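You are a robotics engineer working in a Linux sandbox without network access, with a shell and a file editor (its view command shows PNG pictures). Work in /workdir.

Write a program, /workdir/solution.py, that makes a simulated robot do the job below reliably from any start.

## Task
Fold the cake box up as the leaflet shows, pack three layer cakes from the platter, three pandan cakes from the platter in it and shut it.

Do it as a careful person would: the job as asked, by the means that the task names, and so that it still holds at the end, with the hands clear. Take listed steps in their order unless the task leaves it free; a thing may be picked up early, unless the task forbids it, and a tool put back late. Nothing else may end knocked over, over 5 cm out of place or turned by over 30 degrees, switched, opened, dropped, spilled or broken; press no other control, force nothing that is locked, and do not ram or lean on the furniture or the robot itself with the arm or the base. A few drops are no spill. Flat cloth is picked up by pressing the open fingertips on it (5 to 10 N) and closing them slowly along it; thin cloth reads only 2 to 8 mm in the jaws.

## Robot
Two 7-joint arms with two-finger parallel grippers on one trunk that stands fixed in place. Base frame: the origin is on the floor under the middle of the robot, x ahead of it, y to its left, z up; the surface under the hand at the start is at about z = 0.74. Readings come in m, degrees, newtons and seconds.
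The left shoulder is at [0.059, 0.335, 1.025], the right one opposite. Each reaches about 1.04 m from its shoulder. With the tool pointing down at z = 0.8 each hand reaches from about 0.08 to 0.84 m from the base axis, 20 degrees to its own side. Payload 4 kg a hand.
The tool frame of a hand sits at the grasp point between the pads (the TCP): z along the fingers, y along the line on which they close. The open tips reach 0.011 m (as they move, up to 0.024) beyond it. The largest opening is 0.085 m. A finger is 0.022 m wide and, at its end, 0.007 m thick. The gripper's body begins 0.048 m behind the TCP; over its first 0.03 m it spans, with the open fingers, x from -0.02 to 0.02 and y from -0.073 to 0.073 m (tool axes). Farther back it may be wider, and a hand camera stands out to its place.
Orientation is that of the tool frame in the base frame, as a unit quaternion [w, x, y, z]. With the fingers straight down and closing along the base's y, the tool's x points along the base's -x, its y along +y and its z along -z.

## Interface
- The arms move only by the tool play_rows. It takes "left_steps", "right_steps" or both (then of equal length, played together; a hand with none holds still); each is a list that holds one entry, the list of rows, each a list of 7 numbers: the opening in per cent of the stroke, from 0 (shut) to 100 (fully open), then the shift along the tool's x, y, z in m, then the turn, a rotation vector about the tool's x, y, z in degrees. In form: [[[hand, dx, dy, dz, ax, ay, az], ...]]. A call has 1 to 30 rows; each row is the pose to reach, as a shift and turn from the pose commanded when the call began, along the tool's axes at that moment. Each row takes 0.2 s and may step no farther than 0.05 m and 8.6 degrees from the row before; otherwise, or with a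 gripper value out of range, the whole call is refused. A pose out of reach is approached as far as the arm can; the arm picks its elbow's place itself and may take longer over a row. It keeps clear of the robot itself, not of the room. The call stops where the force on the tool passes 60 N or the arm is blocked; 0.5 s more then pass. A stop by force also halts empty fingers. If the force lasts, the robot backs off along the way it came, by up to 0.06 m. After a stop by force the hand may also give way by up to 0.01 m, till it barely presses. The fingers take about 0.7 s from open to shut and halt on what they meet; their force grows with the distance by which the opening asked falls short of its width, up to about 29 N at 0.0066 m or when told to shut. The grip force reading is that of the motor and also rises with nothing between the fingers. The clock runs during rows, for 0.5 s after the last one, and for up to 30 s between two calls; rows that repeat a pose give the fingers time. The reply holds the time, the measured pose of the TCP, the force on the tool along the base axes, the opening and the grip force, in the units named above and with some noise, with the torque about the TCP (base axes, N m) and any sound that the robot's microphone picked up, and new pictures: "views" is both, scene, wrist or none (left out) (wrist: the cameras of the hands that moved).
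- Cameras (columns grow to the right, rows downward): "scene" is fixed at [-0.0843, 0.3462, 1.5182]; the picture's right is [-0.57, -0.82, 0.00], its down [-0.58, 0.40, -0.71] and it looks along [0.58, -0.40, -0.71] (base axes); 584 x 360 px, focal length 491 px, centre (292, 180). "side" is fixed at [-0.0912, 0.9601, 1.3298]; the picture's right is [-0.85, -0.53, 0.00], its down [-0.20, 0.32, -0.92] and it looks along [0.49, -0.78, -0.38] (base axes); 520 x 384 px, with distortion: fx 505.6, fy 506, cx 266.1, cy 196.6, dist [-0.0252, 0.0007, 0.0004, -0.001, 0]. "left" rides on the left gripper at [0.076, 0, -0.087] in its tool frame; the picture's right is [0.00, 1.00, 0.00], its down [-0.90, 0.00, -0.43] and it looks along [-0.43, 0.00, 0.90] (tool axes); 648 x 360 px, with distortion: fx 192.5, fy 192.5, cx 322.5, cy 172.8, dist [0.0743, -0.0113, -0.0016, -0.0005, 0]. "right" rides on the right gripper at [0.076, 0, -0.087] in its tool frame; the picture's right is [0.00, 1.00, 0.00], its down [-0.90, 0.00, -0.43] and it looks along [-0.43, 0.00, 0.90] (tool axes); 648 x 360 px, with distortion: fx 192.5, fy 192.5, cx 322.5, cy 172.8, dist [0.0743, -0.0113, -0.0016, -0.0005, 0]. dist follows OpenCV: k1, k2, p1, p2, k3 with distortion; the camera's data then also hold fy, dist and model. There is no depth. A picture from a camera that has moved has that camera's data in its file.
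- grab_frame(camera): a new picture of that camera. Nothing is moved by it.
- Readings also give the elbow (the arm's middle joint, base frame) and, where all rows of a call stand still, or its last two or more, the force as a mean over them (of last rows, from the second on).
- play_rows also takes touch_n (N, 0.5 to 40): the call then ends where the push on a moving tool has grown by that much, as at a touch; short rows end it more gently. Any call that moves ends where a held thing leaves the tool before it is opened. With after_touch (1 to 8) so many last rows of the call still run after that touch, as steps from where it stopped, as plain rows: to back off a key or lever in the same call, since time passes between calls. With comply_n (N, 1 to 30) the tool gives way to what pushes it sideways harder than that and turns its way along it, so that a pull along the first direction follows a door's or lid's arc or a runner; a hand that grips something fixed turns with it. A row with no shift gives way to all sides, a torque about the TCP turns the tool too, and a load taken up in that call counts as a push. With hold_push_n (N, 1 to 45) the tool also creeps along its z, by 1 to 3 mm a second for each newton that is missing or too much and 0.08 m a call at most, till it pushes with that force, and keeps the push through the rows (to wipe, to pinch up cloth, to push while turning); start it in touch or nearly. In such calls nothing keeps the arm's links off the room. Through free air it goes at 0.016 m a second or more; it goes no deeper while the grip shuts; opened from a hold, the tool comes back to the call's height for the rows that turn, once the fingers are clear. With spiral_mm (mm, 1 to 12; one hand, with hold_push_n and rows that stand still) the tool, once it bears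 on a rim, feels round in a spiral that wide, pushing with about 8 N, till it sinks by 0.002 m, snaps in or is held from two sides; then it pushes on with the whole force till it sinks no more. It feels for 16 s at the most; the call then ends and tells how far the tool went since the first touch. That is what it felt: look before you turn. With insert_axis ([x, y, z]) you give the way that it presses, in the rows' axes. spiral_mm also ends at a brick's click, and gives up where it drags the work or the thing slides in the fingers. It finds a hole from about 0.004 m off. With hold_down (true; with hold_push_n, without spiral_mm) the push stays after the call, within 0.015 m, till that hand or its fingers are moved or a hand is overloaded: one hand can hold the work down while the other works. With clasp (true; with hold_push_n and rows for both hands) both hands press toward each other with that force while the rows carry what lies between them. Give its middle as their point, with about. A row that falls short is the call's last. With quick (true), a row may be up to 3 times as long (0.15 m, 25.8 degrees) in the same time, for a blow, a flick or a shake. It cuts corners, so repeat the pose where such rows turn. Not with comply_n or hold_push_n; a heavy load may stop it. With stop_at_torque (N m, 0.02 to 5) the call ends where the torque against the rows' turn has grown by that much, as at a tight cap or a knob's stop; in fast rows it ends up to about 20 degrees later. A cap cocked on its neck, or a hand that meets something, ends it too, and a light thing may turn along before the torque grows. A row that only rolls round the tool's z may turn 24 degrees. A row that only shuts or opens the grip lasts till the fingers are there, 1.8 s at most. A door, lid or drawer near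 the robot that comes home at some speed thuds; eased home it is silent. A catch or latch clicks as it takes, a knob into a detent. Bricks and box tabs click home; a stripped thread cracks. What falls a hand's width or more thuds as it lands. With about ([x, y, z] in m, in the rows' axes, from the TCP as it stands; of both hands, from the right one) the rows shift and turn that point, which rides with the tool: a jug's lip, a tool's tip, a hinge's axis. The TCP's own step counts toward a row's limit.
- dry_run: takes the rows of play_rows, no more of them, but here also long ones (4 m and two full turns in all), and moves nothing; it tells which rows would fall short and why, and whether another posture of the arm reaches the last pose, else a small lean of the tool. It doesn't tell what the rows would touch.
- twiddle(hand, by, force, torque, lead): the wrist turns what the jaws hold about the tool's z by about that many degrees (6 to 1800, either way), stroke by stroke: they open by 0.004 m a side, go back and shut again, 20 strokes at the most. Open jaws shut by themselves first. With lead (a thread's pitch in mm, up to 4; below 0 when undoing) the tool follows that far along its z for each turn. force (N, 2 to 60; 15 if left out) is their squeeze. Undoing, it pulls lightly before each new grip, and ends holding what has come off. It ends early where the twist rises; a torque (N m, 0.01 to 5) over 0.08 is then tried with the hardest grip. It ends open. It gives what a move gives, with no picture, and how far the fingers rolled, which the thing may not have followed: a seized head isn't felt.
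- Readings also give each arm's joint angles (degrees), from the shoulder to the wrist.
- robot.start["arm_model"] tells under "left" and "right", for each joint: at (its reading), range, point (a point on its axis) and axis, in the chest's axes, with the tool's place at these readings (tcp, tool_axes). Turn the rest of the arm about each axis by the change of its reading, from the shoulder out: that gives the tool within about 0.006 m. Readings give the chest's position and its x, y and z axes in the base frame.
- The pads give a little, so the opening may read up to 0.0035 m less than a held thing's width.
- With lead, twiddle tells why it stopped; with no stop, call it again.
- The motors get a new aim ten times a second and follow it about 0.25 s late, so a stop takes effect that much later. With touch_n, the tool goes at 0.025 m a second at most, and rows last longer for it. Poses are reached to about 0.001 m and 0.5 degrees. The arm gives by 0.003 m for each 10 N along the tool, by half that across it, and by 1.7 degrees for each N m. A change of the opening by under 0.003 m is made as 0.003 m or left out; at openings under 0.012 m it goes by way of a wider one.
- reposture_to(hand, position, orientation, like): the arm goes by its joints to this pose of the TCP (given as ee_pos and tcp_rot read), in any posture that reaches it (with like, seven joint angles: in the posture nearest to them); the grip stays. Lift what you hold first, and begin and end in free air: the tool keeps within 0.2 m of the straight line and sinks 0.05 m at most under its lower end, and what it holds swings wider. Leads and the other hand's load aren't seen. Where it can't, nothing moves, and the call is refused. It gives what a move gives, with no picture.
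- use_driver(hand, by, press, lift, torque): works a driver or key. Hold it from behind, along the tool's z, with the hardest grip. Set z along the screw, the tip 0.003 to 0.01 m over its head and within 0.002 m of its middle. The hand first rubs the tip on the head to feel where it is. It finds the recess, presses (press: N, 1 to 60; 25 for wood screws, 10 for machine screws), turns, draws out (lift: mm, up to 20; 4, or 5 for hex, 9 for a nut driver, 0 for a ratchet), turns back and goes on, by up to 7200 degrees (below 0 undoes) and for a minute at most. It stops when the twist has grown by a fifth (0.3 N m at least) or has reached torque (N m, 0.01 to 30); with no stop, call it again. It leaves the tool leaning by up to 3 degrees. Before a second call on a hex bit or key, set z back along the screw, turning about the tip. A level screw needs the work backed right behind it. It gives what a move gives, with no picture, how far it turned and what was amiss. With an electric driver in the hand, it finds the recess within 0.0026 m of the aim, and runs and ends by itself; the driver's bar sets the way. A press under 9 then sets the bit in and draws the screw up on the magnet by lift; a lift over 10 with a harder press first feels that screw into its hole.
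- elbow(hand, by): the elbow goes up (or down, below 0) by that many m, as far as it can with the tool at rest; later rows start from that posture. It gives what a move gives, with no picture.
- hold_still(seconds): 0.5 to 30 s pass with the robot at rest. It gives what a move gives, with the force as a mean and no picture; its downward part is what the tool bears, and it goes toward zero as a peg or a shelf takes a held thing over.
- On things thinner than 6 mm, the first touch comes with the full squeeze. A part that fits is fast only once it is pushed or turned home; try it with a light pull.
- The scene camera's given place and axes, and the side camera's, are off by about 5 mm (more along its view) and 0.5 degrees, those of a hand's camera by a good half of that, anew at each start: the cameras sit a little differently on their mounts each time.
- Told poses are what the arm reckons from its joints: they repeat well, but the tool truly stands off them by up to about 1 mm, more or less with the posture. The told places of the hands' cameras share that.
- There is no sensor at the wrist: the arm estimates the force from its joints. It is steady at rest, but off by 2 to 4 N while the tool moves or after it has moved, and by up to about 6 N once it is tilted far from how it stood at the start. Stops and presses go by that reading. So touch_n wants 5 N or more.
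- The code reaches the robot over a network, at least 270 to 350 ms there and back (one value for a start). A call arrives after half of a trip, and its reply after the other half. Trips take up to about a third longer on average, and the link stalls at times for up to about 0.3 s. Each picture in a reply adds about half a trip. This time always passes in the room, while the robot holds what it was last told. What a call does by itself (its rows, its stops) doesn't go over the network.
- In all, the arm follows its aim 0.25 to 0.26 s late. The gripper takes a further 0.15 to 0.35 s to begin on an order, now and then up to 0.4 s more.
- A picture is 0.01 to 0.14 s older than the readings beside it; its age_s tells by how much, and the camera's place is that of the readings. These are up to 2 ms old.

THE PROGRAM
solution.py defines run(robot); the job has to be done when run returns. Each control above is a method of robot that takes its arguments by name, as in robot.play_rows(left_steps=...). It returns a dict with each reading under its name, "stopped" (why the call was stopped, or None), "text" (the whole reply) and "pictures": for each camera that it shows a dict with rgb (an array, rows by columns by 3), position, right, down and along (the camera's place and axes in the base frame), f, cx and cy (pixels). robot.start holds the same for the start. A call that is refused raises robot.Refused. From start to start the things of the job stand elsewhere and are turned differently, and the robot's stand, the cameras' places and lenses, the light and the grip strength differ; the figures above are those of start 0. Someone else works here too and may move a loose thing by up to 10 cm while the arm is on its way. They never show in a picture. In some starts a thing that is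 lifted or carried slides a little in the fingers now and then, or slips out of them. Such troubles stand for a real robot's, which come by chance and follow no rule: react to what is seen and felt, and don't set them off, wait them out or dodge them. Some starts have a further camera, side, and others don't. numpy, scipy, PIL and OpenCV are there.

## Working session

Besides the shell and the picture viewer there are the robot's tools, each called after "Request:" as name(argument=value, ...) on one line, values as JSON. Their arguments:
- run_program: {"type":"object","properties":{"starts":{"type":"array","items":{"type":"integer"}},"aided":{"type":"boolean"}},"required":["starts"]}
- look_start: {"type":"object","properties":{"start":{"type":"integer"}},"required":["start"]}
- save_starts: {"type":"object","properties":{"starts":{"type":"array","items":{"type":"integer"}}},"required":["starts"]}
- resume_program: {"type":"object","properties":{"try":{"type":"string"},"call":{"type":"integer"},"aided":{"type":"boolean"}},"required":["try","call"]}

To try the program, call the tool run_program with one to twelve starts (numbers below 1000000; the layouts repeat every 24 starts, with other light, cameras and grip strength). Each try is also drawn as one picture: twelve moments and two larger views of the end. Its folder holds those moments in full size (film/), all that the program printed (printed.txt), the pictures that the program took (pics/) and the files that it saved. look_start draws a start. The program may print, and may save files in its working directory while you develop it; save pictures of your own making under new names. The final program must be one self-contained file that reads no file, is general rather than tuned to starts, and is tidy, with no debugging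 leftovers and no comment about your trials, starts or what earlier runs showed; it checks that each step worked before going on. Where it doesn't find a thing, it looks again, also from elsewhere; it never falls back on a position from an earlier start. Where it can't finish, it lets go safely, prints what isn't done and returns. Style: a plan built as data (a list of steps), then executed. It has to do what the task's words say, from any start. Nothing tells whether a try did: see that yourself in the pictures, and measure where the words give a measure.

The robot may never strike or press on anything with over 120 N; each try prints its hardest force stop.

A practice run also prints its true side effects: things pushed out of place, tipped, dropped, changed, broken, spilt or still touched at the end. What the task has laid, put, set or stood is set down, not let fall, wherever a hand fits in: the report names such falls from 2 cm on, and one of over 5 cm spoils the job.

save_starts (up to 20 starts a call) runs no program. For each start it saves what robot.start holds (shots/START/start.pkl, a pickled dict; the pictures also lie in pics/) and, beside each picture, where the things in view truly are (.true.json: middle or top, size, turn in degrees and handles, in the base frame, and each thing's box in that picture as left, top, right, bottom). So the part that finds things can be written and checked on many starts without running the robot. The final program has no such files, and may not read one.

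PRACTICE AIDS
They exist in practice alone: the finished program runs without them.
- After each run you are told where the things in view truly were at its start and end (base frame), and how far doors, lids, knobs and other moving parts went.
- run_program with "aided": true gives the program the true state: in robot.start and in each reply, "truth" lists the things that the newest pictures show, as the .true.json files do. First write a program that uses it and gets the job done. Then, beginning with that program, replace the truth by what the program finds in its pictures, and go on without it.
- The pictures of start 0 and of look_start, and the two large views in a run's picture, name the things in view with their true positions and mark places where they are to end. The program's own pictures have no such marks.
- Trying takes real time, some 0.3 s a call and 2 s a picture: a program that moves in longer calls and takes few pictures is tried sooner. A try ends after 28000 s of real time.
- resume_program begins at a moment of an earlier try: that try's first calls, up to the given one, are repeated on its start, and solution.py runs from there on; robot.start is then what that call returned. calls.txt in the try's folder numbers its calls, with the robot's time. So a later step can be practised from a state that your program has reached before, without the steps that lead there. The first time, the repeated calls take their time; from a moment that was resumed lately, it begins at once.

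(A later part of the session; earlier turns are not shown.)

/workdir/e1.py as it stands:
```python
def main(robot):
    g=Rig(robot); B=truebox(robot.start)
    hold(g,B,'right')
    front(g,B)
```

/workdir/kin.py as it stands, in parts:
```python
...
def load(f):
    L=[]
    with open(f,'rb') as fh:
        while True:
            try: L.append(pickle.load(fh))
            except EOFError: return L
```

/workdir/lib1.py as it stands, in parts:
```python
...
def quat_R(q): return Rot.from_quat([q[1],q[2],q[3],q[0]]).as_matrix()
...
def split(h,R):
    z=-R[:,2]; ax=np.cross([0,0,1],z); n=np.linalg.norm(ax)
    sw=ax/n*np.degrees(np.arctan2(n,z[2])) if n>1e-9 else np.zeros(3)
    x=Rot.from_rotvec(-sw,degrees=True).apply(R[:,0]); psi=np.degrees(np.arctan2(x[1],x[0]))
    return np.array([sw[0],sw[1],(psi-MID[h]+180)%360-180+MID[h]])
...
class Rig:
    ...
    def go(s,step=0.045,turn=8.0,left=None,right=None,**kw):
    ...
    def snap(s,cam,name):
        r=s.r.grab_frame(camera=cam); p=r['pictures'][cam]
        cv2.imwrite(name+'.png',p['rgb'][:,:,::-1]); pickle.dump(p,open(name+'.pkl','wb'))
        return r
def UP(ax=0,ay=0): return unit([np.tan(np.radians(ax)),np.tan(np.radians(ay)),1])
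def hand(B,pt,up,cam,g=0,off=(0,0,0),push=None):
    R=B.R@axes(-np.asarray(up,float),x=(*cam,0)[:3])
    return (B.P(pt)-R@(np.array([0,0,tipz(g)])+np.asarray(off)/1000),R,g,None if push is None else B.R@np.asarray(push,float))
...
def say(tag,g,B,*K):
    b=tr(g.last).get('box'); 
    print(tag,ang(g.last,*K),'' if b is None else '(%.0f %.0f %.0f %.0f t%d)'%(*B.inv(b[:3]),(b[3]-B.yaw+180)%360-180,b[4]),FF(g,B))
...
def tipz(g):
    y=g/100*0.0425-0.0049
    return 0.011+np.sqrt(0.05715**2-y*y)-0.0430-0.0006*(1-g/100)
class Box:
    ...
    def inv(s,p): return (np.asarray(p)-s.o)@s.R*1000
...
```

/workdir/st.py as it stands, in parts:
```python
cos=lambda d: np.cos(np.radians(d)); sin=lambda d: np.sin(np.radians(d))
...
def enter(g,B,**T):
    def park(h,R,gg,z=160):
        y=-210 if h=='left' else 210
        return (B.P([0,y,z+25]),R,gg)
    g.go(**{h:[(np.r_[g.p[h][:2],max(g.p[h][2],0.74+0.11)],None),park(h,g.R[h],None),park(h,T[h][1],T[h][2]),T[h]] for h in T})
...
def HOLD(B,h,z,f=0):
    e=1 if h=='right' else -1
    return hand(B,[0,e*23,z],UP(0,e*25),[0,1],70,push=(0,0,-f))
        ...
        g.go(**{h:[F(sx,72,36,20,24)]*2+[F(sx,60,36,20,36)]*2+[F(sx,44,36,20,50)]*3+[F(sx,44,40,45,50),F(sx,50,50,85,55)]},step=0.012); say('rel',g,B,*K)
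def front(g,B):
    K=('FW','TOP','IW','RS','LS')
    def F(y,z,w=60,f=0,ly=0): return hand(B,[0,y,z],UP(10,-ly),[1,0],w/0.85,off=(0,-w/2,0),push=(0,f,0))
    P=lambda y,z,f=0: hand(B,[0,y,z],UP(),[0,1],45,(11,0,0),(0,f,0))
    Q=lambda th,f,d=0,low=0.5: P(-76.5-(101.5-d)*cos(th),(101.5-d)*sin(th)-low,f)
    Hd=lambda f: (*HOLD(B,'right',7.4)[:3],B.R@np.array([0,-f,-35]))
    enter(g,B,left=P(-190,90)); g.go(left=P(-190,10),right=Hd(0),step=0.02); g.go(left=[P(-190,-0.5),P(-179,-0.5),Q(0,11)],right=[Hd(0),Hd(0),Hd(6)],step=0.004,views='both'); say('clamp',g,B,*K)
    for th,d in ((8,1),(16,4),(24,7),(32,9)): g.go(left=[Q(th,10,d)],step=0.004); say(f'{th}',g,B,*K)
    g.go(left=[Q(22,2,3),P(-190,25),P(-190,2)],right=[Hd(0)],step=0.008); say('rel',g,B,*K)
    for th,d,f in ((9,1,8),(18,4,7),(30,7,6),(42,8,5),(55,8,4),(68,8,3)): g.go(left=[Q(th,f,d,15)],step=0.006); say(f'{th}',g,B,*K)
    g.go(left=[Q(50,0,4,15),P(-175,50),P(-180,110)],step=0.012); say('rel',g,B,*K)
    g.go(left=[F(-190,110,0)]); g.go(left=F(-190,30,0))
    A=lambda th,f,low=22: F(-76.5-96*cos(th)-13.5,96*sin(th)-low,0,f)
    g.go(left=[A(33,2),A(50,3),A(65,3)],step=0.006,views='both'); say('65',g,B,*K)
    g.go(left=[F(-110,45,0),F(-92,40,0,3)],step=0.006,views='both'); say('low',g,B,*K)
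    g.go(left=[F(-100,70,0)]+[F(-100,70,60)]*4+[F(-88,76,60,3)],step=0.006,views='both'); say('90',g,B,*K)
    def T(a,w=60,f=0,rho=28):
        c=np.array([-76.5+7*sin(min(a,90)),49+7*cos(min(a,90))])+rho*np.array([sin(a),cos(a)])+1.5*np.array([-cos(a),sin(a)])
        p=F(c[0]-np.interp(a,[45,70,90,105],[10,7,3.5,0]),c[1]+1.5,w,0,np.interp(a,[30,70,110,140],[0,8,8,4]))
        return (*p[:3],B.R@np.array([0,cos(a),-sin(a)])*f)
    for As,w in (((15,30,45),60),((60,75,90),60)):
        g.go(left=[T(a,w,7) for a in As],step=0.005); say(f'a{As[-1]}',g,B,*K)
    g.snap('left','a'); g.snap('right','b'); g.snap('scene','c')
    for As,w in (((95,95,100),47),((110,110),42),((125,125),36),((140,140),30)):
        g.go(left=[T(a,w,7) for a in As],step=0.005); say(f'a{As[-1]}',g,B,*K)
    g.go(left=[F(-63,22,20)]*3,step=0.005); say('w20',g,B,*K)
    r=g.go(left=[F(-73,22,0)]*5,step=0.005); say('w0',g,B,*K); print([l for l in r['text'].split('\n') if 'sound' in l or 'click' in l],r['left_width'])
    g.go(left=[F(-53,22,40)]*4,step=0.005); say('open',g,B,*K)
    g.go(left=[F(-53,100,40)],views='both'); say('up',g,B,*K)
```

Request:
resume_program(try="029_start0", call=51, aided=true)

```text
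start 0: the program ran to its end; ended at 217 s after 36 calls; force stops 0; side effects: cake box is still touched; picture: runs/031_start0/film.png
truly, at the start (base frame, m): cake box middle [0.507, -0.184, 0.741], turned -159.0 degrees; layer cake middle [0.502, 0.212, 0.755], turned -82.0 degrees; cake box inside top [0.507, -0.185, 0.743], turned -159.0 degrees; layer cake middle [0.363, 0.197, 0.755], turned -80.0 degrees; layer cake middle [0.433, 0.204, 0.755], turned -89.0 degrees; pandan cake middle [0.37, 0.127, 0.755], turned -84.0 degrees; pandan cake middle [0.51, 0.142, 0.755], turned 16.0 degrees; pandan cake middle [0.44, 0.135, 0.755], turned -34.0 degrees; platter middle [0.436, 0.171, 0.746], turned -84.0 degrees; cake box front wall middle [0.47, -0.089, 0.741], turned to -0.0 degrees (shut 90.0, open 0.0); cake box right front ear middle [0.362, -0.13, 0.741], turned to -0.0 degrees (shut 90.0, open 0.0); cake box wall top middle [0.46, -0.064, 0.741], turned to -0.0 degrees (shut 90.0, open 0.0); cake box right side middle [0.399, -0.226, 0.741], turned to 0.0 degrees (shut 90.0, open 0.0); cake box inner wall middle [0.45, -0.038, 0.741], turned to 0.0 degrees (shut 90.0, open 0.0); cake box left front ear middle [0.578, -0.046, 0.741], turned to -0.0 degrees (shut 90.0, open 0.0); cake box back wall middle [0.544, -0.278, 0.741], turned to -0.0 degrees (shut 90.0, open 0.0)
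truly, at the end (base frame, m): cake box middle [0.46, -0.163, 0.741], turned -175.0 degrees; layer cake middle [0.502, 0.212, 0.755], turned -82.0 degrees; cake box inside top [0.46, -0.164, 0.743], turned -175.0 degrees; layer cake middle [0.363, 0.197, 0.755], turned -80.0 degrees; layer cake middle [0.433, 0.204, 0.755], turned -89.0 degrees; pandan cake middle [0.37, 0.127, 0.755], turned -84.0 degrees; pandan cake middle [0.51, 0.142, 0.755], turned 16.0 degrees; pandan cake middle [0.44, 0.135, 0.755], turned -34.0 degrees; cake box back wall middle [0.468, -0.264, 0.741], turned to 0.0 degrees (shut 90.0, open 0.0); cake box left back ear middle [0.534, -0.229, 0.77], turned to 91.0 degrees (shut 90.0, open 0.0); cake box right back ear middle [0.396, -0.241, 0.772], turned to 91.3 degrees (shut 90.0, open 0.0); cake box right side middle [0.363, -0.171, 0.766], turned to 76.9 degrees (shut 90.0, open 0.0); cake box left side middle [0.554, -0.154, 0.766], turned to 81.6 degrees (shut 90.0, open 0.0); cake box inner wall middle [0.448, -0.027, 0.78], turned to 7.7 degrees (shut 90.0, open 0.0); cake box right front ear middle [0.385, -0.096, 0.772], turned to 90.8 degrees (shut 90.0, open 0.0); cake box left front ear middle [0.519, -0.084, 0.77], turned to 90.8 degrees (shut 90.0, open 0.0)
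truly, parts that move: cake box front wall turns from 90 (shut) to 0 (open) degrees: -0 at the start, -0 to 53.6 on the way, 11.7 at the end; cake box right front ear turns from 90 (shut) to 0 (open) degrees: -0 at the start, -0 to 112.3 on the way, 90.8 at the end; cake box wall top turns from 90 (shut) to 0 (open) degrees: -0 at the start, -0 to 99.6 on the way, 51.3 at the end; cake box right side turns from 90 (shut) to 0 (open) degrees: 0 at the start, 0 to 76.9 on the way, 76.9 at the end; cake box inner wall turns from 90 (shut) to 0 (open) degrees: 0 at the start, 0 to 21.2 on the way, 7.7 at the end; cake box left front ear turns from 90 (shut) to 0 (open) degrees: -0 at the start, -0 to 104.5 on the way, 90.8 at the end; cake box back wall turns from 90 (shut) to 0 (open) degrees: -0 at the start, -0 to -0 on the way, 0 at the end; cake box left side turns from 90 (shut) to 0 (open) degrees: 81.6 at the start, 81.6 to 81.6 on the way, 81.6 at the end
hold  (-1 0 1 0 t0) l[-1,1,-2] r[2,1,22]
clamp FW=0.0 TOP=-0.0 IW=-0.0 RS=76.8 LS=81.6 (-1 0 1 0 t0) l[0,-16,,0] r[1,5,34]
8 FW=3.2 TOP=4.3 IW=3.8 RS=76.8 LS=81.6 (-1 0 1 0 t0) l[-1,-14,,0] r[1,5,34]
16 FW=1.6 TOP=14.5 IW=14.3 RS=76.8 LS=81.6 (-1 0 1 0 t0) l[-2,-15,,1] r[1,5,34]
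24 FW=-0.0 TOP=31.6 IW=21.2 RS=76.8 LS=81.6 (-1 0 1 0 t0) l[-2,-11,,3] r[1,5,34]
32 FW=-0.0 TOP=12.2 IW=4.9 RS=76.8 LS=81.6 (-1 0 1 0 t0) l[-1,0,0] r[1,5,35]
rel FW=-0.0 TOP=12.2 IW=4.9 RS=76.8 LS=81.6 (-1 0 1 0 t0) l[-2,0,1] r[1,0,34]
9 FW=-0.0 TOP=11.2 IW=5.1 RS=76.8 LS=81.6 (-1 0 1 0 t0) l[-2,-12,,2] r[0,0,34]
18 FW=-0.0 TOP=22.6 IW=12.5 RS=76.8 LS=81.6 (-1 1 1 0 t0) l[-1,-12,,3] r[0,1,34]
30 FW=2.4 TOP=35.6 IW=19.0 RS=76.8 LS=81.6 (-1 1 1 0 t0) l[-4,-5,1] r[1,1,34]
42 FW=12.0 TOP=40.2 IW=19.5 RS=76.8 LS=81.6 (-1 1 1 0 t0) l[-2,-5,-1] r[1,1,34]
55 FW=25.3 TOP=41.8 IW=18.7 RS=76.8 LS=81.6 (-1 1 1 0 t0) l[-3,-4,-2] r[1,1,34]
68 FW=39.6 TOP=42.6 IW=18.1 RS=76.8 LS=81.6 (-1 1 1 0 t0) l[0,-4,1] r[1,1,34]
rel FW=None TOP=None IW=7.7 RS=76.8 LS=81.6 (-1 1 1 0 t0) l[-2,1,-2] r[0,1,34]
65 FW=42.6 TOP=33.7 IW=13.1 RS=76.8 LS=81.6 (-1 1 1 0 t0) l[-2,-2,-2] r[1,1,34]
low FW=53.6 TOP=99.6 IW=10.3 RS=None LS=None (-1 1 1 0 t0) l[1,-11,14] r[0,1,33]
90 FW=42.8 TOP=77.6 IW=11.0 RS=76.9 LS=None (-1 1 1 0 t0) l[-2,-3,-1] r[1,1,34]
a45 FW=18.2 TOP=61.6 IW=8.4 RS=None LS=None (-1 1 1 0 t0) l[-2,-1,3] r[1,1,34]
a90 FW=11.7 TOP=51.3 IW=7.7 RS=None LS=None (-1 1 1 0 t0) l[-1,0,1] r[1,1,34]
a100 FW=11.7 TOP=51.3 IW=7.7 RS=None LS=None (-1 1 1 0 t0) l[-1,-1,0] r[1,1,34]
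a110 FW=11.7 TOP=51.3 IW=7.7 RS=None LS=None (-1 1 1 0 t0) l[-2,-1,0] r[1,1,34]
a125 FW=11.7 TOP=51.3 IW=7.7 RS=None LS=None (-1 1 1 0 t0) l[-2,-1,0] r[1,1,34]
a140 FW=11.7 TOP=51.3 IW=7.7 RS=None LS=None (-1 1 1 0 t0) l[-1,-1,0] r[1,1,34]
w20 FW=11.7 TOP=51.3 IW=7.7 RS=None LS=None (-1 1 1 0 t0) l[0,0,0] r[0,1,34]
w0 FW=11.7 TOP=51.3 IW=7.7 RS=None LS=None (-1 1 1 0 t0) l[0,1,-1] r[1,1,34]
[] 0.0
open FW=11.7 TOP=51.3 IW=7.7 RS=None LS=None (-1 1 1 0 t0) l[-1,0,0] r[1,1,34]
up FW=None TOP=None IW=7.7 RS=76.9 LS=81.6 (-1 1 1 0 t0) l[-1,-1,0] r[1,1,34]
```

```bash
cd /workdir; python3 - <<'E'
s=open('st.py').read()
a=s.index("def front(")
s=s[:a]+'''def front(g,B):
    K=('FW','TOP','IW','RS','LS')
    def F(y,z,w=60,f=0,ly=0): return hand(B,[0,y,z],UP(10,-ly),[1,0],w/0.85,off=(0,-w/2,0),push=(0,f,0))
    P=lambda y,z,f=0,ly=0: hand(B,[0,y,z],UP(0,-ly),[0,1],45,(11,0,0),(0,f,0))
    Q=lambda th,f,d=0,low=0.5: P(-76.5-(101.5-d)*cos(th),(101.5-d)*sin(th)-low,f)
    Hd=lambda f: (*HOLD(B,'right',7.4)[:3],B.R@np.array([0,-f,-35]))
    enter(g,B,left=P(-190,90)); g.go(left=P(-190,10),right=Hd(0),step=0.02); g.go(left=[P(-190,-0.5),P(-179,-0.5),Q(0,11)],right=[Hd(0),Hd(0),Hd(6)],step=0.004,views='both'); say('clamp',g,B,*K)
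    g.go(left=[Q(th,10,d) for th,d in ((8,1),(16,4),(22,8))],step=0.004); say(f'22',g,B,*K)
    g.go(left=[Q(14,2,3),P(-190,15),P(-190,1)],right=[Hd(0)],step=0.008); say('rel',g,B,*K)
    g.go(left=[Q(th,f,d,15) for th,d,f in ((9,1,8),(18,4,7),(30,7,6),(42,8,5),(55,8,4),(62,8,4))],step=0.006); say(f'62',g,B,*K)
    C=lambda ph,f=3: P(-76.5-49*cos(ph)-3,49*sin(ph)-10,f,np.interp(ph,[35,60],[0,15]))
    g.go(left=[P(-124,45),C(35)],step=0.008); say(f'down',g,B,*K)
    for ph in (50,70,92): g.go(left=[C(ph)],step=0.006); say(f'C{ph}',g,B,*K)
    g.go(left=[P(-130,45,0,10),P(-150,60),P(-155,110)],step=0.012,views='both'); say('rel',g,B,*K)
    g.go(left=[F(-160,110,60)]); g.go(left=F(-160,44,60))
    g.go(left=[F(-124,44,60,2),F(-100,56,60,3),F(-80,60,60,3)],step=0.006,views='both'); say('90',g,B,*K)
    def T(a,w=60,f=0,rho=28):
        c=np.array([-76.5+7*sin(min(a,90)),49+7*cos(min(a,90))])+rho*np.array([sin(a),cos(a)])+1.5*np.array([-cos(a),sin(a)])
        p=F(c[0]-np.interp(a,[45,70,90,105],[7,7,3.5,0]),c[1]+1.5,w,0,np.interp(a,[30,70,110,140],[0,8,8,4]))
        return (*p[:3],B.R@np.array([0,cos(a),-sin(a)])*f)
    for As,w in (((50,),60),((70,),60),((90,),60)):
        g.go(left=[T(a,w,5,np.interp(a,[50,90],[15,28])) for a in As],step=0.005); say(f'a{As[-1]}',g,B,*K)
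    g.snap('left','a'); g.snap('right','b'); g.snap('scene','c')
    for As,w in (((95,95,100),47),((110,110),42),((125,125),36),((140,140),30)):
        g.go(left=[T(a,w,7) for a in As],step=0.005); say(f'a{As[-1]}',g,B,*K)
    g.go(left=[F(-63,22,20)]*3,step=0.005); say('w20',g,B,*K)
    r=g.go(left=[F(-73,22,0)]*5,step=0.005); say('w0',g,B,*K); print([l for l in r['text'].split('\\n') if 'sound' in l or 'click' in l],r['left_width'])
    g.go(left=[F(-53,22,40)]*4,step=0.005); say('open',g,B,*K)
    g.go(left=[F(-53,100,40)],views='both'); say('up',g,B,*K)
'''
open('st.py','w').write(s)
E
cat lib1.py st.py e1.py > solution.py
```

```text
(no output)
```

Request:
resume_program(try="029_start0", call=51, aided=true)

```text
start 0: the program ran to its end; ended at 206 s after 31 calls; force stops 0; side effects: cake box is still touched; picture: runs/032_start0/film.png
truly, at the start (base frame, m): cake box middle [0.507, -0.184, 0.741], turned -159.0 degrees; layer cake middle [0.502, 0.212, 0.755], turned -82.0 degrees; cake box inside top [0.507, -0.185, 0.743], turned -159.0 degrees; layer cake middle [0.363, 0.197, 0.755], turned -80.0 degrees; layer cake middle [0.433, 0.204, 0.755], turned -89.0 degrees; pandan cake middle [0.37, 0.127, 0.755], turned -84.0 degrees; pandan cake middle [0.51, 0.142, 0.755], turned 16.0 degrees; pandan cake middle [0.44, 0.135, 0.755], turned -34.0 degrees; platter middle [0.436, 0.171, 0.746], turned -84.0 degrees; cake box front wall middle [0.47, -0.089, 0.741], turned to -0.0 degrees (shut 90.0, open 0.0); cake box right front ear middle [0.362, -0.13, 0.741], turned to -0.0 degrees (shut 90.0, open 0.0); cake box wall top middle [0.46, -0.064, 0.741], turned to -0.0 degrees (shut 90.0, open 0.0); cake box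 right side middle [0.399, -0.226, 0.741], turned to 0.0 degrees (shut 90.0, open 0.0); cake box inner wall middle [0.45, -0.038, 0.741], turned to 0.0 degrees (shut 90.0, open 0.0); cake box left front ear middle [0.578, -0.046, 0.741], turned to -0.0 degrees (shut 90.0, open 0.0); cake box back wall middle [0.544, -0.278, 0.741], turned to -0.0 degrees (shut 90.0, open 0.0)
truly, at the end (base frame, m): cake box middle [0.46, -0.163, 0.741], turned -175.0 degrees; layer cake middle [0.502, 0.212, 0.755], turned -82.0 degrees; cake box inside top [0.46, -0.165, 0.743], turned -175.0 degrees; layer cake middle [0.363, 0.197, 0.755], turned -80.0 degrees; layer cake middle [0.433, 0.204, 0.755], turned -89.0 degrees; pandan cake middle [0.37, 0.127, 0.755], turned -84.0 degrees; pandan cake middle [0.51, 0.142, 0.755], turned 16.0 degrees; pandan cake middle [0.44, 0.135, 0.755], turned -34.0 degrees; cake box back wall middle [0.469, -0.264, 0.741], turned to 0.0 degrees (shut 90.0, open 0.0); cake box right back ear middle [0.395, -0.241, 0.772], turned to 91.3 degrees (shut 90.0, open 0.0); cake box left back ear middle [0.535, -0.229, 0.77], turned to 91.0 degrees (shut 90.0, open 0.0); cake box inner wall middle [0.45, -0.049, 0.784], turned to 16.0 degrees (shut 90.0, open 0.0); cake box right side middle [0.363, -0.171, 0.765], turned to 75.7 degrees (shut 90.0, open 0.0); cake box left side middle [0.555, -0.155, 0.766], turned to 79.7 degrees (shut 90.0, open 0.0); cake box right front ear middle [0.385, -0.096, 0.772], turned to 90.8 degrees (shut 90.0, open 0.0); cake box wall top middle [0.449, -0.04, 0.758], turned to 79.0 degrees (shut 90.0, open 0.0)
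truly, parts that move: cake box front wall turns from 90 (shut) to 0 (open) degrees: -0 at the start, -0 to 36.9 on the way, 6.4 at the end; cake box right front ear turns from 90 (shut) to 0 (open) degrees: -0 at the start, -0 to 103.3 on the way, 90.8 at the end; cake box wall top turns from 90 (shut) to 0 (open) degrees: -0 at the start, -0 to 135.9 on the way, 79 at the end; cake box right side turns from 90 (shut) to 0 (open) degrees: 0 at the start, 0 to 76.8 on the way, 75.7 at the end; cake box inner wall turns from 90 (shut) to 0 (open) degrees: 0 at the start, 0 to 32.9 on the way, 16 at the end; cake box left front ear turns from 90 (shut) to 0 (open) degrees: -0 at the start, -0 to 105 on the way, 94.2 at the end; cake box back wall turns from 90 (shut) to 0 (open) degrees: -0 at the start, -0 to -0 on the way, 0 at the end; cake box left side turns from 90 (shut) to 0 (open) degrees: 81.6 at the start, 79.7 to 81.6 on the way, 79.7 at the end
hold  (-1 0 1 0 t0) l[-1,0,-2] r[1,-1,20]
clamp FW=0.0 TOP=-0.0 IW=-0.0 RS=76.8 LS=81.6 (-1 0 1 0 t0) l[1,-14,,1] r[1,4,34]
22 FW=-0.0 TOP=19.8 IW=31.7 RS=76.8 LS=81.6 (-1 0 1 0 t0) l[-1,-13,,6] r[1,5,33]
rel FW=0.6 TOP=6.1 IW=12.4 RS=76.8 LS=81.6 (-1 0 1 0 t0) l[-3,0,-2] r[1,0,33]
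62 FW=36.9 TOP=22.7 IW=32.9 RS=76.8 LS=81.6 (-1 0 1 0 t0) l[-2,-6,1] r[1,0,33]
down FW=4.8 TOP=82.0 IW=27.7 RS=None LS=None (-1 1 1 0 t0) l[0,-10,,4] r[1,1,33]
C50 FW=19.1 TOP=103.0 IW=24.7 RS=None LS=None (-1 1 1 0 t0) l[0,-6,2] r[1,1,34]
C70 FW=22.3 TOP=106.8 IW=24.4 RS=None LS=None (-1 1 1 0 t0) l[-1,-4,0] r[1,1,34]
C92 FW=22.6 TOP=111.5 IW=26.2 RS=None LS=None (-1 1 1 0 t0) l[-2,-4,1] r[1,1,33]
rel FW=None TOP=None IW=16.0 RS=76.6 LS=81.0 (-1 1 1 0 t0) l[-2,0,-2] r[1,1,33]
90 FW=14.7 TOP=60.3 IW=15.4 RS=None LS=None (-1 1 1 0 t0) l[-2,0,-1] r[1,1,33]
a50 FW=15.1 TOP=60.8 IW=15.4 RS=None LS=None (-1 1 1 0 t0) l[-2,-1,0] r[0,0,33]
a70 FW=14.2 TOP=74.1 IW=17.3 RS=None LS=None (-1 1 1 0 t0) l[-2,-2,1] r[1,1,33]
a90 FW=12.2 TOP=94.8 IW=21.4 RS=None LS=None (-1 1 1 0 t0) l[-1,-3,2] r[1,1,33]
a100 FW=20.1 TOP=111.5 IW=24.0 RS=None LS=None (-1 1 1 0 t0) l[-2,-3,3] r[1,0,34]
a110 FW=18.3 TOP=120.0 IW=25.1 RS=None LS=None (-1 1 1 0 t0) l[-1,-3,2] r[1,1,33]
a125 FW=15.5 TOP=125.3 IW=25.2 RS=None LS=None (-1 1 1 0 t0) l[-2,-2,3] r[1,1,33]
a140 FW=12.4 TOP=131.6 IW=25.2 RS=None LS=None (-1 1 1 0 t0) l[-1,-2,3] r[1,1,33]
w20 FW=11.4 TOP=134.1 IW=25.2 RS=None LS=None (-1 1 1 0 t0) l[-3,-3,3] r[1,1,33]
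w0 FW=10.6 TOP=135.9 IW=25.5 RS=None LS=None (-1 1 1 0 t0) l[-4,0,1] r[1,1,33]
[] 0.0
open FW=6.4 TOP=130.5 IW=24.4 RS=None LS=None (-1 1 1 0 t0) l[-1,0,2] r[1,1,33]
up FW=None TOP=79.0 IW=16.0 RS=75.7 LS=79.7 (-1 1 1 0 t0) l[-2,2,1] r[1,1,33]
```

```bash
cd /workdir; python3 - <<'E'
s=open('st.py').read()
a=s.index("def front(")
s=s[:a]+'''def front(g,B):
    K=('FW','TOP','IW','RS','LS')
    def F(y,z,w=60,f=(0,0),ly=0): return hand(B,[0,y,z],UP(5,-ly),[1,0],w/0.85,off=(0,-w/2,0),push=(0,*f))
    P=lambda y,z,f=0,ly=0: hand(B,[0,y,z],UP(0,-ly),[0,1],45,(11,0,0),(0,f,0))
    Q=lambda th,f,d=0,low=0.5: P(-76.5-(101.5-d)*cos(th),(101.5-d)*sin(th)-low,f)
    Hd=lambda f: (*HOLD(B,'right',7.4)[:3],B.R@np.array([0,-f,-35]))
    enter(g,B,left=P(-190,90)); g.go(left=P(-190,10),right=Hd(0),step=0.02); g.go(left=[P(-190,-0.5),P(-179,-0.5),Q(0,11)],right=[Hd(0),Hd(0),Hd(6)],step=0.004,views='both'); say('clamp',g,B,*K)
    g.go(left=[Q(th,10,d) for th,d in ((8,1),(16,4),(22,8))],step=0.004); say(f'22',g,B,*K)
    g.go(left=[Q(14,2,3),P(-190,15),P(-195,60)],right=[Hd(0)],step=0.008); say('rel',g,B,*K)
    g.go(left=[F(-200,60,0)]); g.go(left=F(-200,15,0)); g.go(left=F(-200,1.5,0),step=0.005)
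    A=lambda th,d,f,w=0: F(-76.5-(101.5-d)*cos(th)-13.5,(101.5-d)*sin(th)-(14 if th<20 else 18),w,(f,0))
    for L in (((9,1,8),(18,4,7)),((30,6,6),(42,7,5)),((55,7,4),(66,7,4))): g.go(left=[A(*a) for a in L],step=0.006); say(f'A{L[-1][0]}',g,B,*K)
    def T(ph,io,s,w,f,ly=0):
        d=lambda a: np.array([-cos(a),sin(a)]); n=np.array([sin(io),cos(io)])
        c=np.array([-76.5,1.5])+49*d(ph)+7*d(ph+min(90,(io-ph)*0.7))+s*d(io)-1.5*n
        V=np.array([(0,0),(7,0),(13.5,5.5)])@np.array([[cos(ly),sin(ly)],[-sin(ly),cos(ly)]])
        c=c-V[np.argmax(V@n)]
        return F(*c,w,n*f,ly)
    for a in ((55,112,26,20,4),(72,128,26,45,4),(90,146,26,60,4,6),(90,165,25,60,5,12),(90,180,25,60,6,12)):
        g.go(left=[T(*a)],step=0.005); say(f'T{a[:2]}',g,B,*K)
    g.snap('left','a'); g.snap('right','b'); g.snap('scene','c')
    for a in ((90,185,26,48,7,12),(90,198,27,43,8,12),(90,212,28,38,8,8),(90,228,30,32,7,4)):
        g.go(left=[T(*a)]*2,step=0.005); say(f'T{a[:2]}',g,B,*K)
    g.go(left=[F(-59,22,20)]*3,step=0.005); say('w20',g,B,*K)
    r=g.go(left=[F(-73,22,0)]*5,step=0.005); say('w0',g,B,*K); print([l for l in r['text'].split('\\n') if 'sound' in l or 'click' in l],r['left_width'])
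    g.go(left=[F(-53,22,40)]*4,step=0.005); say('open',g,B,*K)
    g.go(left=[F(-53,100,40)],views='both'); say('up',g,B,*K)
'''
open('st.py','w').write(s)
E
cat lib1.py st.py e1.py > solution.py
```

```text
(no output)
```

Request:
resume_program(try="029_start0", call=51, aided=true)

```text
start 0: the program ran to its end; ended at 199 s after 30 calls; force stops 0; side effects: cake box is still touched; picture: runs/033_start0/film.png
truly, at the start (base frame, m): cake box middle [0.507, -0.184, 0.741], turned -159.0 degrees; layer cake middle [0.502, 0.212, 0.755], turned -82.0 degrees; cake box inside top [0.507, -0.185, 0.743], turned -159.0 degrees; layer cake middle [0.363, 0.197, 0.755], turned -80.0 degrees; layer cake middle [0.433, 0.204, 0.755], turned -89.0 degrees; pandan cake middle [0.37, 0.127, 0.755], turned -84.0 degrees; pandan cake middle [0.51, 0.142, 0.755], turned 16.0 degrees; pandan cake middle [0.44, 0.135, 0.755], turned -34.0 degrees; platter middle [0.436, 0.171, 0.746], turned -84.0 degrees; cake box front wall middle [0.47, -0.089, 0.741], turned to -0.0 degrees (shut 90.0, open 0.0); cake box right front ear middle [0.362, -0.13, 0.741], turned to -0.0 degrees (shut 90.0, open 0.0); cake box wall top middle [0.46, -0.064, 0.741], turned to -0.0 degrees (shut 90.0, open 0.0); cake box right side middle [0.399, -0.226, 0.741], turned to 0.0 degrees (shut 90.0, open 0.0); cake box inner wall middle [0.45, -0.038, 0.741], turned to 0.0 degrees (shut 90.0, open 0.0); cake box left front ear middle [0.578, -0.046, 0.741], turned to -0.0 degrees (shut 90.0, open 0.0); cake box back wall middle [0.544, -0.278, 0.741], turned to -0.0 degrees (shut 90.0, open 0.0)
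truly, at the end (base frame, m): cake box middle [0.46, -0.162, 0.741], turned -175.0 degrees; layer cake middle [0.502, 0.212, 0.755], turned -82.0 degrees; cake box inside top [0.46, -0.164, 0.743], turned -175.0 degrees; layer cake middle [0.363, 0.197, 0.755], turned -80.0 degrees; layer cake middle [0.433, 0.204, 0.755], turned -89.0 degrees; pandan cake middle [0.37, 0.127, 0.755], turned -84.0 degrees; pandan cake middle [0.51, 0.142, 0.755], turned 16.0 degrees; pandan cake middle [0.44, 0.135, 0.755], turned -34.0 degrees; cake box inner wall middle [0.452, -0.07, 0.805], turned to 64.8 degrees (shut 90.0, open 0.0); cake box back wall middle [0.469, -0.263, 0.741], turned to 0.0 degrees (shut 90.0, open 0.0); cake box right back ear middle [0.396, -0.241, 0.772], turned to 91.3 degrees (shut 90.0, open 0.0); cake box left back ear middle [0.534, -0.229, 0.77], turned to 91.0 degrees (shut 90.0, open 0.0); cake box wall top middle [0.45, -0.055, 0.784], turned to 14.1 degrees (shut 90.0, open 0.0); cake box right side middle [0.363, -0.171, 0.766], turned to 76.9 degrees (shut 90.0, open 0.0); cake box left side middle [0.554, -0.154, 0.766], turned to 81.6 degrees (shut 90.0, open 0.0); cake box front wall middle [0.452, -0.071, 0.761], turned to 52.5 degrees (shut 90.0, open 0.0)
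truly, parts that move: cake box front wall turns from 90 (shut) to 0 (open) degrees: -0 at the start, -0 to 93.2 on the way, 52.5 at the end; cake box right front ear turns from 90 (shut) to 0 (open) degrees: -0 at the start, -0 to 110.8 on the way, 89.5 at the end; cake box wall top turns from 90 (shut) to 0 (open) degrees: -0 at the start, -0 to 27.9 on the way, 14.1 at the end; cake box right side turns from 90 (shut) to 0 (open) degrees: 0 at the start, 0 to 76.9 on the way, 76.9 at the end; cake box inner wall turns from 90 (shut) to 0 (open) degrees: 0 at the start, 0 to 119.7 on the way, 64.8 at the end; cake box left front ear turns from 90 (shut) to 0 (open) degrees: -0 at the start, -0 to 113.1 on the way, 89.5 at the end; cake box back wall turns from 90 (shut) to 0 (open) degrees: -0 at the start, -0 to -0 on the way, 0 at the end; cake box left side turns from 90 (shut) to 0 (open) degrees: 81.6 at the start, 81.6 to 81.6 on the way, 81.6 at the end
hold  (-1 0 1 0 t0) l[-1,1,-2] r[2,1,22]
clamp FW=0.0 TOP=-0.0 IW=-0.0 RS=76.8 LS=81.6 (-1 0 1 0 t0) l[0,-13,,0] r[1,6,33]
22 FW=-0.0 TOP=18.4 IW=31.8 RS=76.8 LS=81.6 (-1 0 1 0 t0) l[1,-14,,7] r[1,5,34]
rel FW=None TOP=5.3 IW=12.5 RS=76.8 LS=81.6 (-1 0 1 0 t0) l[-1,-1,-3] r[1,0,34]
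A18 FW=-0.0 TOP=12.6 IW=25.2 RS=76.8 LS=81.6 (-1 0 1 0 t0) l[-1,-10,,2] r[1,0,34]
A42 FW=11.8 TOP=20.4 IW=40.8 RS=76.8 LS=81.6 (-1 0 1 0 t0) l[-1,-5,-1] r[1,0,34]
A66 FW=36.2 TOP=21.8 IW=41.8 RS=76.8 LS=81.6 (-1 0 1 0 t0) l[-1,-5,1] r[1,0,33]
T(55, 112) FW=41.7 TOP=26.4 IW=52.2 RS=76.8 LS=None (-1 0 1 0 t0) l[1,-5,3] r[1,0,33]
T(72, 128) FW=55.6 TOP=26.7 IW=55.2 RS=None LS=None (-1 0 1 0 t0) l[-3,-2,3] r[1,0,34]
T(90, 146) FW=77.1 TOP=23.8 IW=49.7 RS=None LS=None (-1 0 1 0 t0) l[-3,-1,2] r[1,0,34]
T(90, 165) FW=78.6 TOP=27.9 IW=62.9 RS=None LS=None (-1 0 1 0 t0) l[-2,0,4] r[1,0,33]
T(90, 180) FW=90.9 TOP=27.5 IW=63.3 RS=None LS=None (-1 0 1 0 t0) l[0,-1,7] r[1,0,34]
T(90, 185) FW=93.2 TOP=27.5 IW=64.2 RS=None LS=None (-1 0 1 0 t0) l[0,-2,9] r[1,0,33]
T(90, 198) FW=93.0 TOP=27.5 IW=66.1 RS=None LS=None (-1 0 1 0 t0) l[1,3,17] r[1,0,33]
T(90, 212) FW=92.5 TOP=25.3 IW=70.4 RS=None LS=None (-1 0 1 0 t0) l[1,5,24] r[0,0,33]
T(90, 228) FW=92.3 TOP=18.8 IW=79.6 RS=None LS=None (-1 0 1 0 t0) l[3,3,32] r[0,0,33]
gap 2 row 0/3
w20 FW=91.8 TOP=16.6 IW=85.4 RS=None LS=None (-1 0 1 0 t0) l[2,2,32] r[0,0,33]
w0 FW=91.3 TOP=16.6 IW=89.6 RS=None LS=None (-1 0 1 0 t0) l[2,3,31] r[0,0,33]
[] 0.0377
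open FW=89.2 TOP=27.4 IW=119.7 RS=None LS=None (-1 0 1 0 t0) l[0,1,1] r[1,0,33]
up FW=52.5 TOP=14.1 IW=64.9 RS=76.9 LS=81.6 (-1 0 1 0 t0) l[-2,0,0] r[1,0,33]
```

```bash
cd /workdir; python3 -c "
import cv2,numpy as np
I=[cv2.imread(f'runs/033_start0/{i}.png') for i in 'ab']
cv2.imwrite('v/a.png',cv2.resize(np.vstack(I),None,fx=2,fy=2,interpolation=cv2.INTER_CUBIC))
"; ls runs/033_start0/film
```

```text
00_141s.png
01_142s.png
02_153s.png
03_153s.png
04_157s.png
05_167s.png
06_176s.png
07_185s.png
08_195s.png
09_195s.png
10_198s.png
11_199s.png
```

View /workdir/v/a.png

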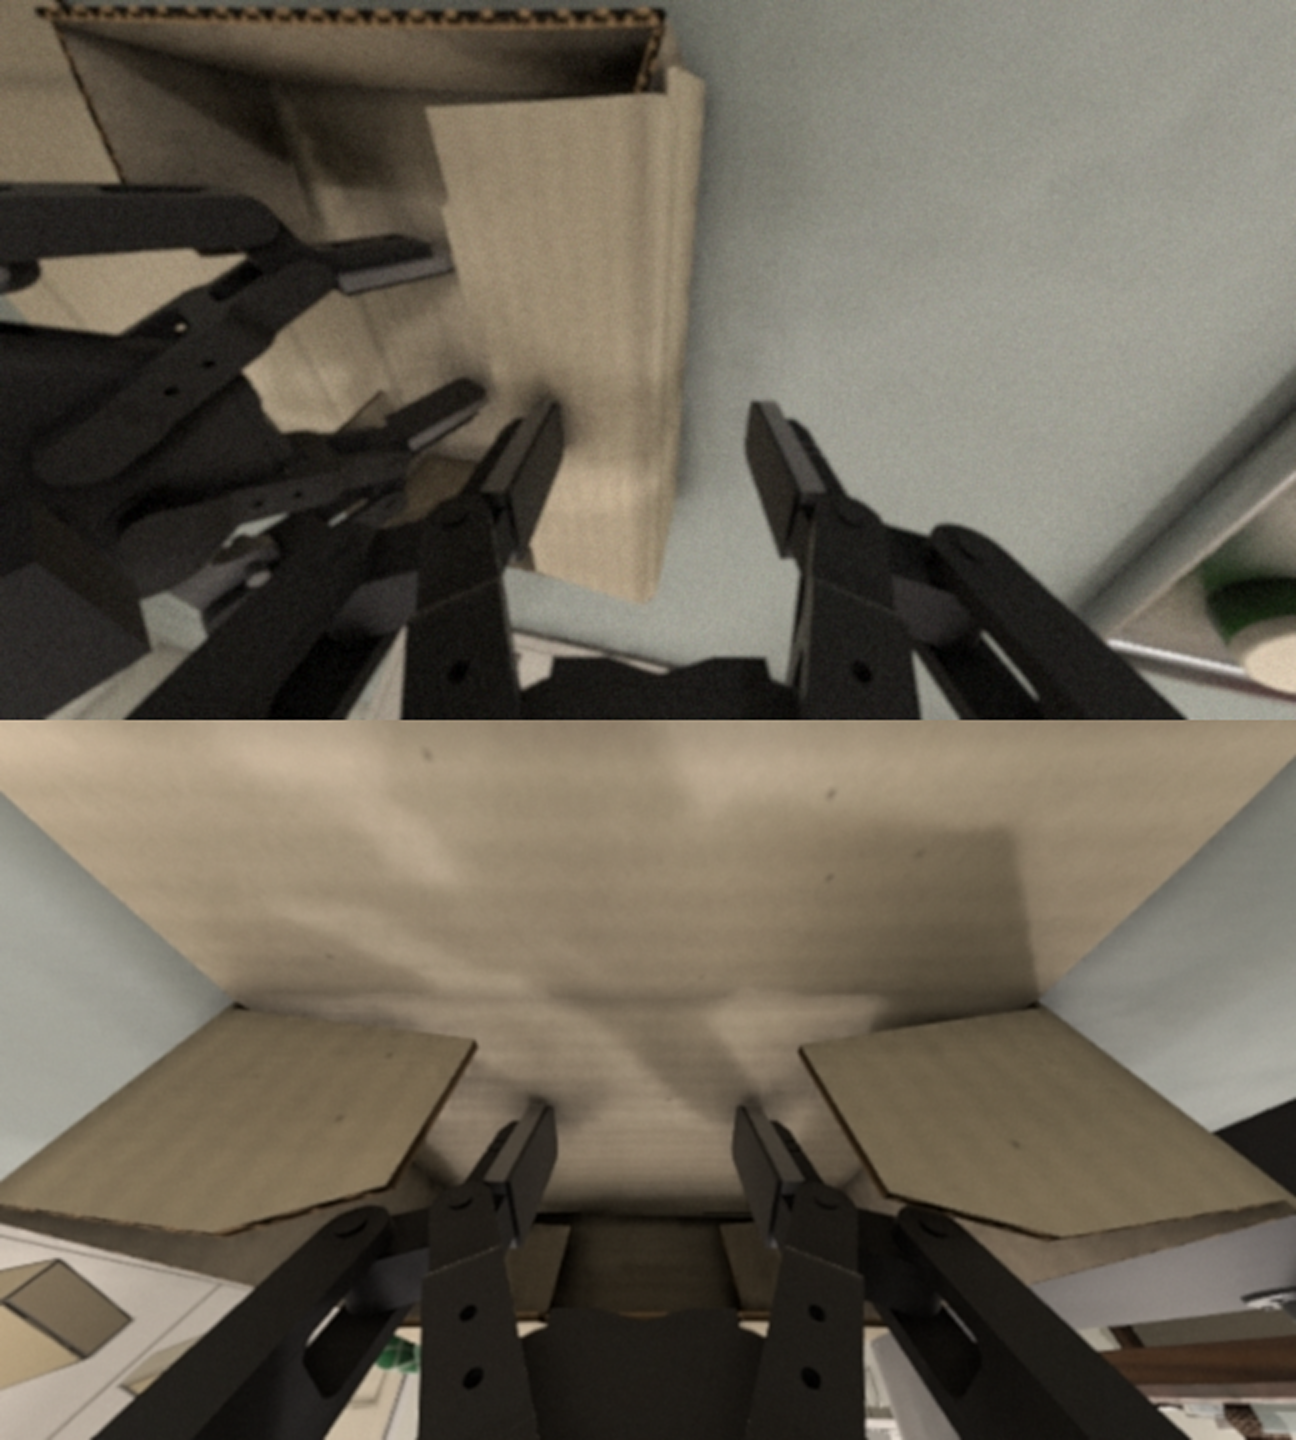

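```bash
cd /workdir; head -16 runs/029_start0/printed.txt; python3 - <<'E'
exec(open('/workdir/lib1.py').read())
from kin import load
L=load('runs/029_start0/log.pkl')
import re
B=Box(0.452,-0.163,185)
for i in range(15,22):
    l=L[i]; r=l['r']; o=[]
    for h in('left','right'):
        p=np.array(r[h+'_ee_pos']); R=quat_R(r[h+'_tcp_rot']); c=l['cmd'][h]
        tip=lambda p,R:B.inv(p+R@np.array([-0.011,0,tipz(70)]))
        o+= [np.round(tip(*c),1),np.round(tip(p,R),1),np.round(np.array(r[h+'_wrist_force'])@B.R)]
    print(i+1,*o)
E
```

```text
drag  (-16 4 2 9 t0) l[0,0,-2] r[0,0,-1]
clamp RS=-0.0 LS=-0.0 (1 -0 2 0 t0) l[24,-2,2] r[-25,,2,,1]
th12 RS=12.3 LS=11.6 (2 -0 2 0 t0) l[25,-3,1] r[-26,,2,,2]
th24 RS=28.3 LS=26.4 (2 -0 1 0 t0) l[23,-4,4] r[-22,,2,,6]
th35 RS=43.7 LS=39.5 (2 -0 1 0 t0) l[16,-4,7] r[-15,,2,,7]
rel RS=19.2 LS=16.8 (1 -1 2 0 t0) l[-1,0,0] r[0,0,0]
50 RS=55.2 LS=50.4 (2 -0 1 0 t0) l[6,-2,1] r[-6,1,0]
th90 RS=90.7 LS=91.0 (1 -1 7 0 t1) l[3,-1,-1] r[-4,1,-1]
th120 RS=106.8 LS=132.8 (-9 -0 3 0 t1) l[3,-1,-1] r[-4,0,0]
th150 RS=136.4 LS=141.1 (-8 -0 1 0 t0) l[4,-1,5] r[-9,0,13]
th162 RS=141.4 LS=147.1 (-8 -0 1 0 t0) l[5,-2,11] r[-10,,0,19]
rel RS=76.5 LS=81.1 RFE=-0.5 LFE=-8.7 RBE=-0.4 LBE=-8.9 (-9 -0 2 0 t0) l[-2,0,-2] r[0,1,0]
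hold  (0 0 1 0 t0) l[-1,-1,21] r[0,0,1]
ph135 RBE=138.2 RS=76.9 (-5 -6 1 0 t0) l[-2,-7,22] r[0,1,0]
sq RBE=170.5 RS=83.7 (-5 -6 1 0 t0) l[-2,-7,22] r[1,0,0]
rel RBE=91.6 RS=76.7 (-5 -2 1 1 t0) l[-3,-4,20] r[0,0,-1]
16 [118.6   3.5  24.1] [123.3   3.5  25. ] [ 6. -2.  1.] [-117.1   -0.4   21.8] [-120.6    0.2   24.1] [-6.  1.  0.]
17 [90.8  3.1 40.9] [93.7  2.7 41.3] [ 3. -1. -1.] [-89.    0.2  39.5] [-91.3   1.2  39.8] [-4.  1. -1.]
18 [71.   2.7 36.3] [73.9  3.1 37.2] [ 3. -1. -1.] [-69.3   0.6  35. ] [-71.2  -0.1  36.5] [-4.  0. -0.]
19 [56.2  2.3 22.6] [58.5  3.3 27. ] [ 4. -1.  5.] [-54.5   0.8  21.3] [-62.9   0.4  31.5] [-9.  0. 13.]
20 [52.7  2.1 15.4] [56.2  3.9 24.4] [ 5. -2. 11.] [-50.9   0.8  14.1] [-59.7   0.3  27.6] [-10.  -0.  19.]
21 [126.2   4.1 120. ] [73.7  2.4 38.2] [ 0.  0. -1.] [-123.8   -0.3  120. ] [-71.2   0.2  37.3] [-1.  0.  2.]
22 [126.2   4.1 120. ] [125.8   4.  120.3] [-2.  0. -2.] [-123.8   -0.3  120. ] [-124.3   -0.2  120.9] [-0.  1. -0.]
```

```bash
cd /workdir; python3 - <<'E'
s=open('st.py').read()
a=s.index("    for a in ((55,112")
s=s[:a]+'''    K+=('RFE','LFE')
    for a in ((55,112,26,20,4),(72,128,26,45,4),(82,146,26,60,4,6),(82,165,25,60,5,12),(82,180,25,60,5,12)):
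        g.go(left=[T(*a)],step=0.005); say(f'T{a[:2]}',g,B,*K)
    for a in ((82,185,26,48,5,12),(83,198,27,43,5,12),(84,212,28,38,5,8),(85,228,30,32,5,4)):
        g.go(left=[T(*a)]*2,step=0.005); say(f'T{a[:2]}',g,B,*K)
    g.go(left=[F(-60,24,20)]*3,step=0.005); say('w20',g,B,*K)
    r=g.go(left=[F(-67.5,24,11)]*4,step=0.005,views='both'); say('w11',g,B,*K); print([l for l in r['text'].split('\\n') if 'sound' in l or 'click' in l],r['left_width'])
    r=g.go(left=[F(-73,24,0)]*5,step=0.005,views='both'); say('w0',g,B,*K); print([l for l in r['text'].split('\\n') if 'sound' in l or 'click' in l],r['left_width'])
    for f in (10,20):
        r=g.go(left=[F(-73,24,0,(0,-f))]*5,step=0.005,views='both'); say(f'down{f}',g,B,*K); print([l for l in r['text'].split('\\n') if 'sound' in l or 'click' in l],r['left_width'])
    g.snap('left','a'); g.snap('right','b'); g.snap('scene','c')
    g.go(left=[F(-73,24,0)]*2+[F(-53,24,40)]*4,step=0.005); say('open',g,B,*K)
    g.go(left=[F(-53,100,40)],views='both'); say('up',g,B,*K)
'''
open('st.py','w').write(s)
E
cat lib1.py st.py e1.py > solution.py
```

```text
(no output)
```

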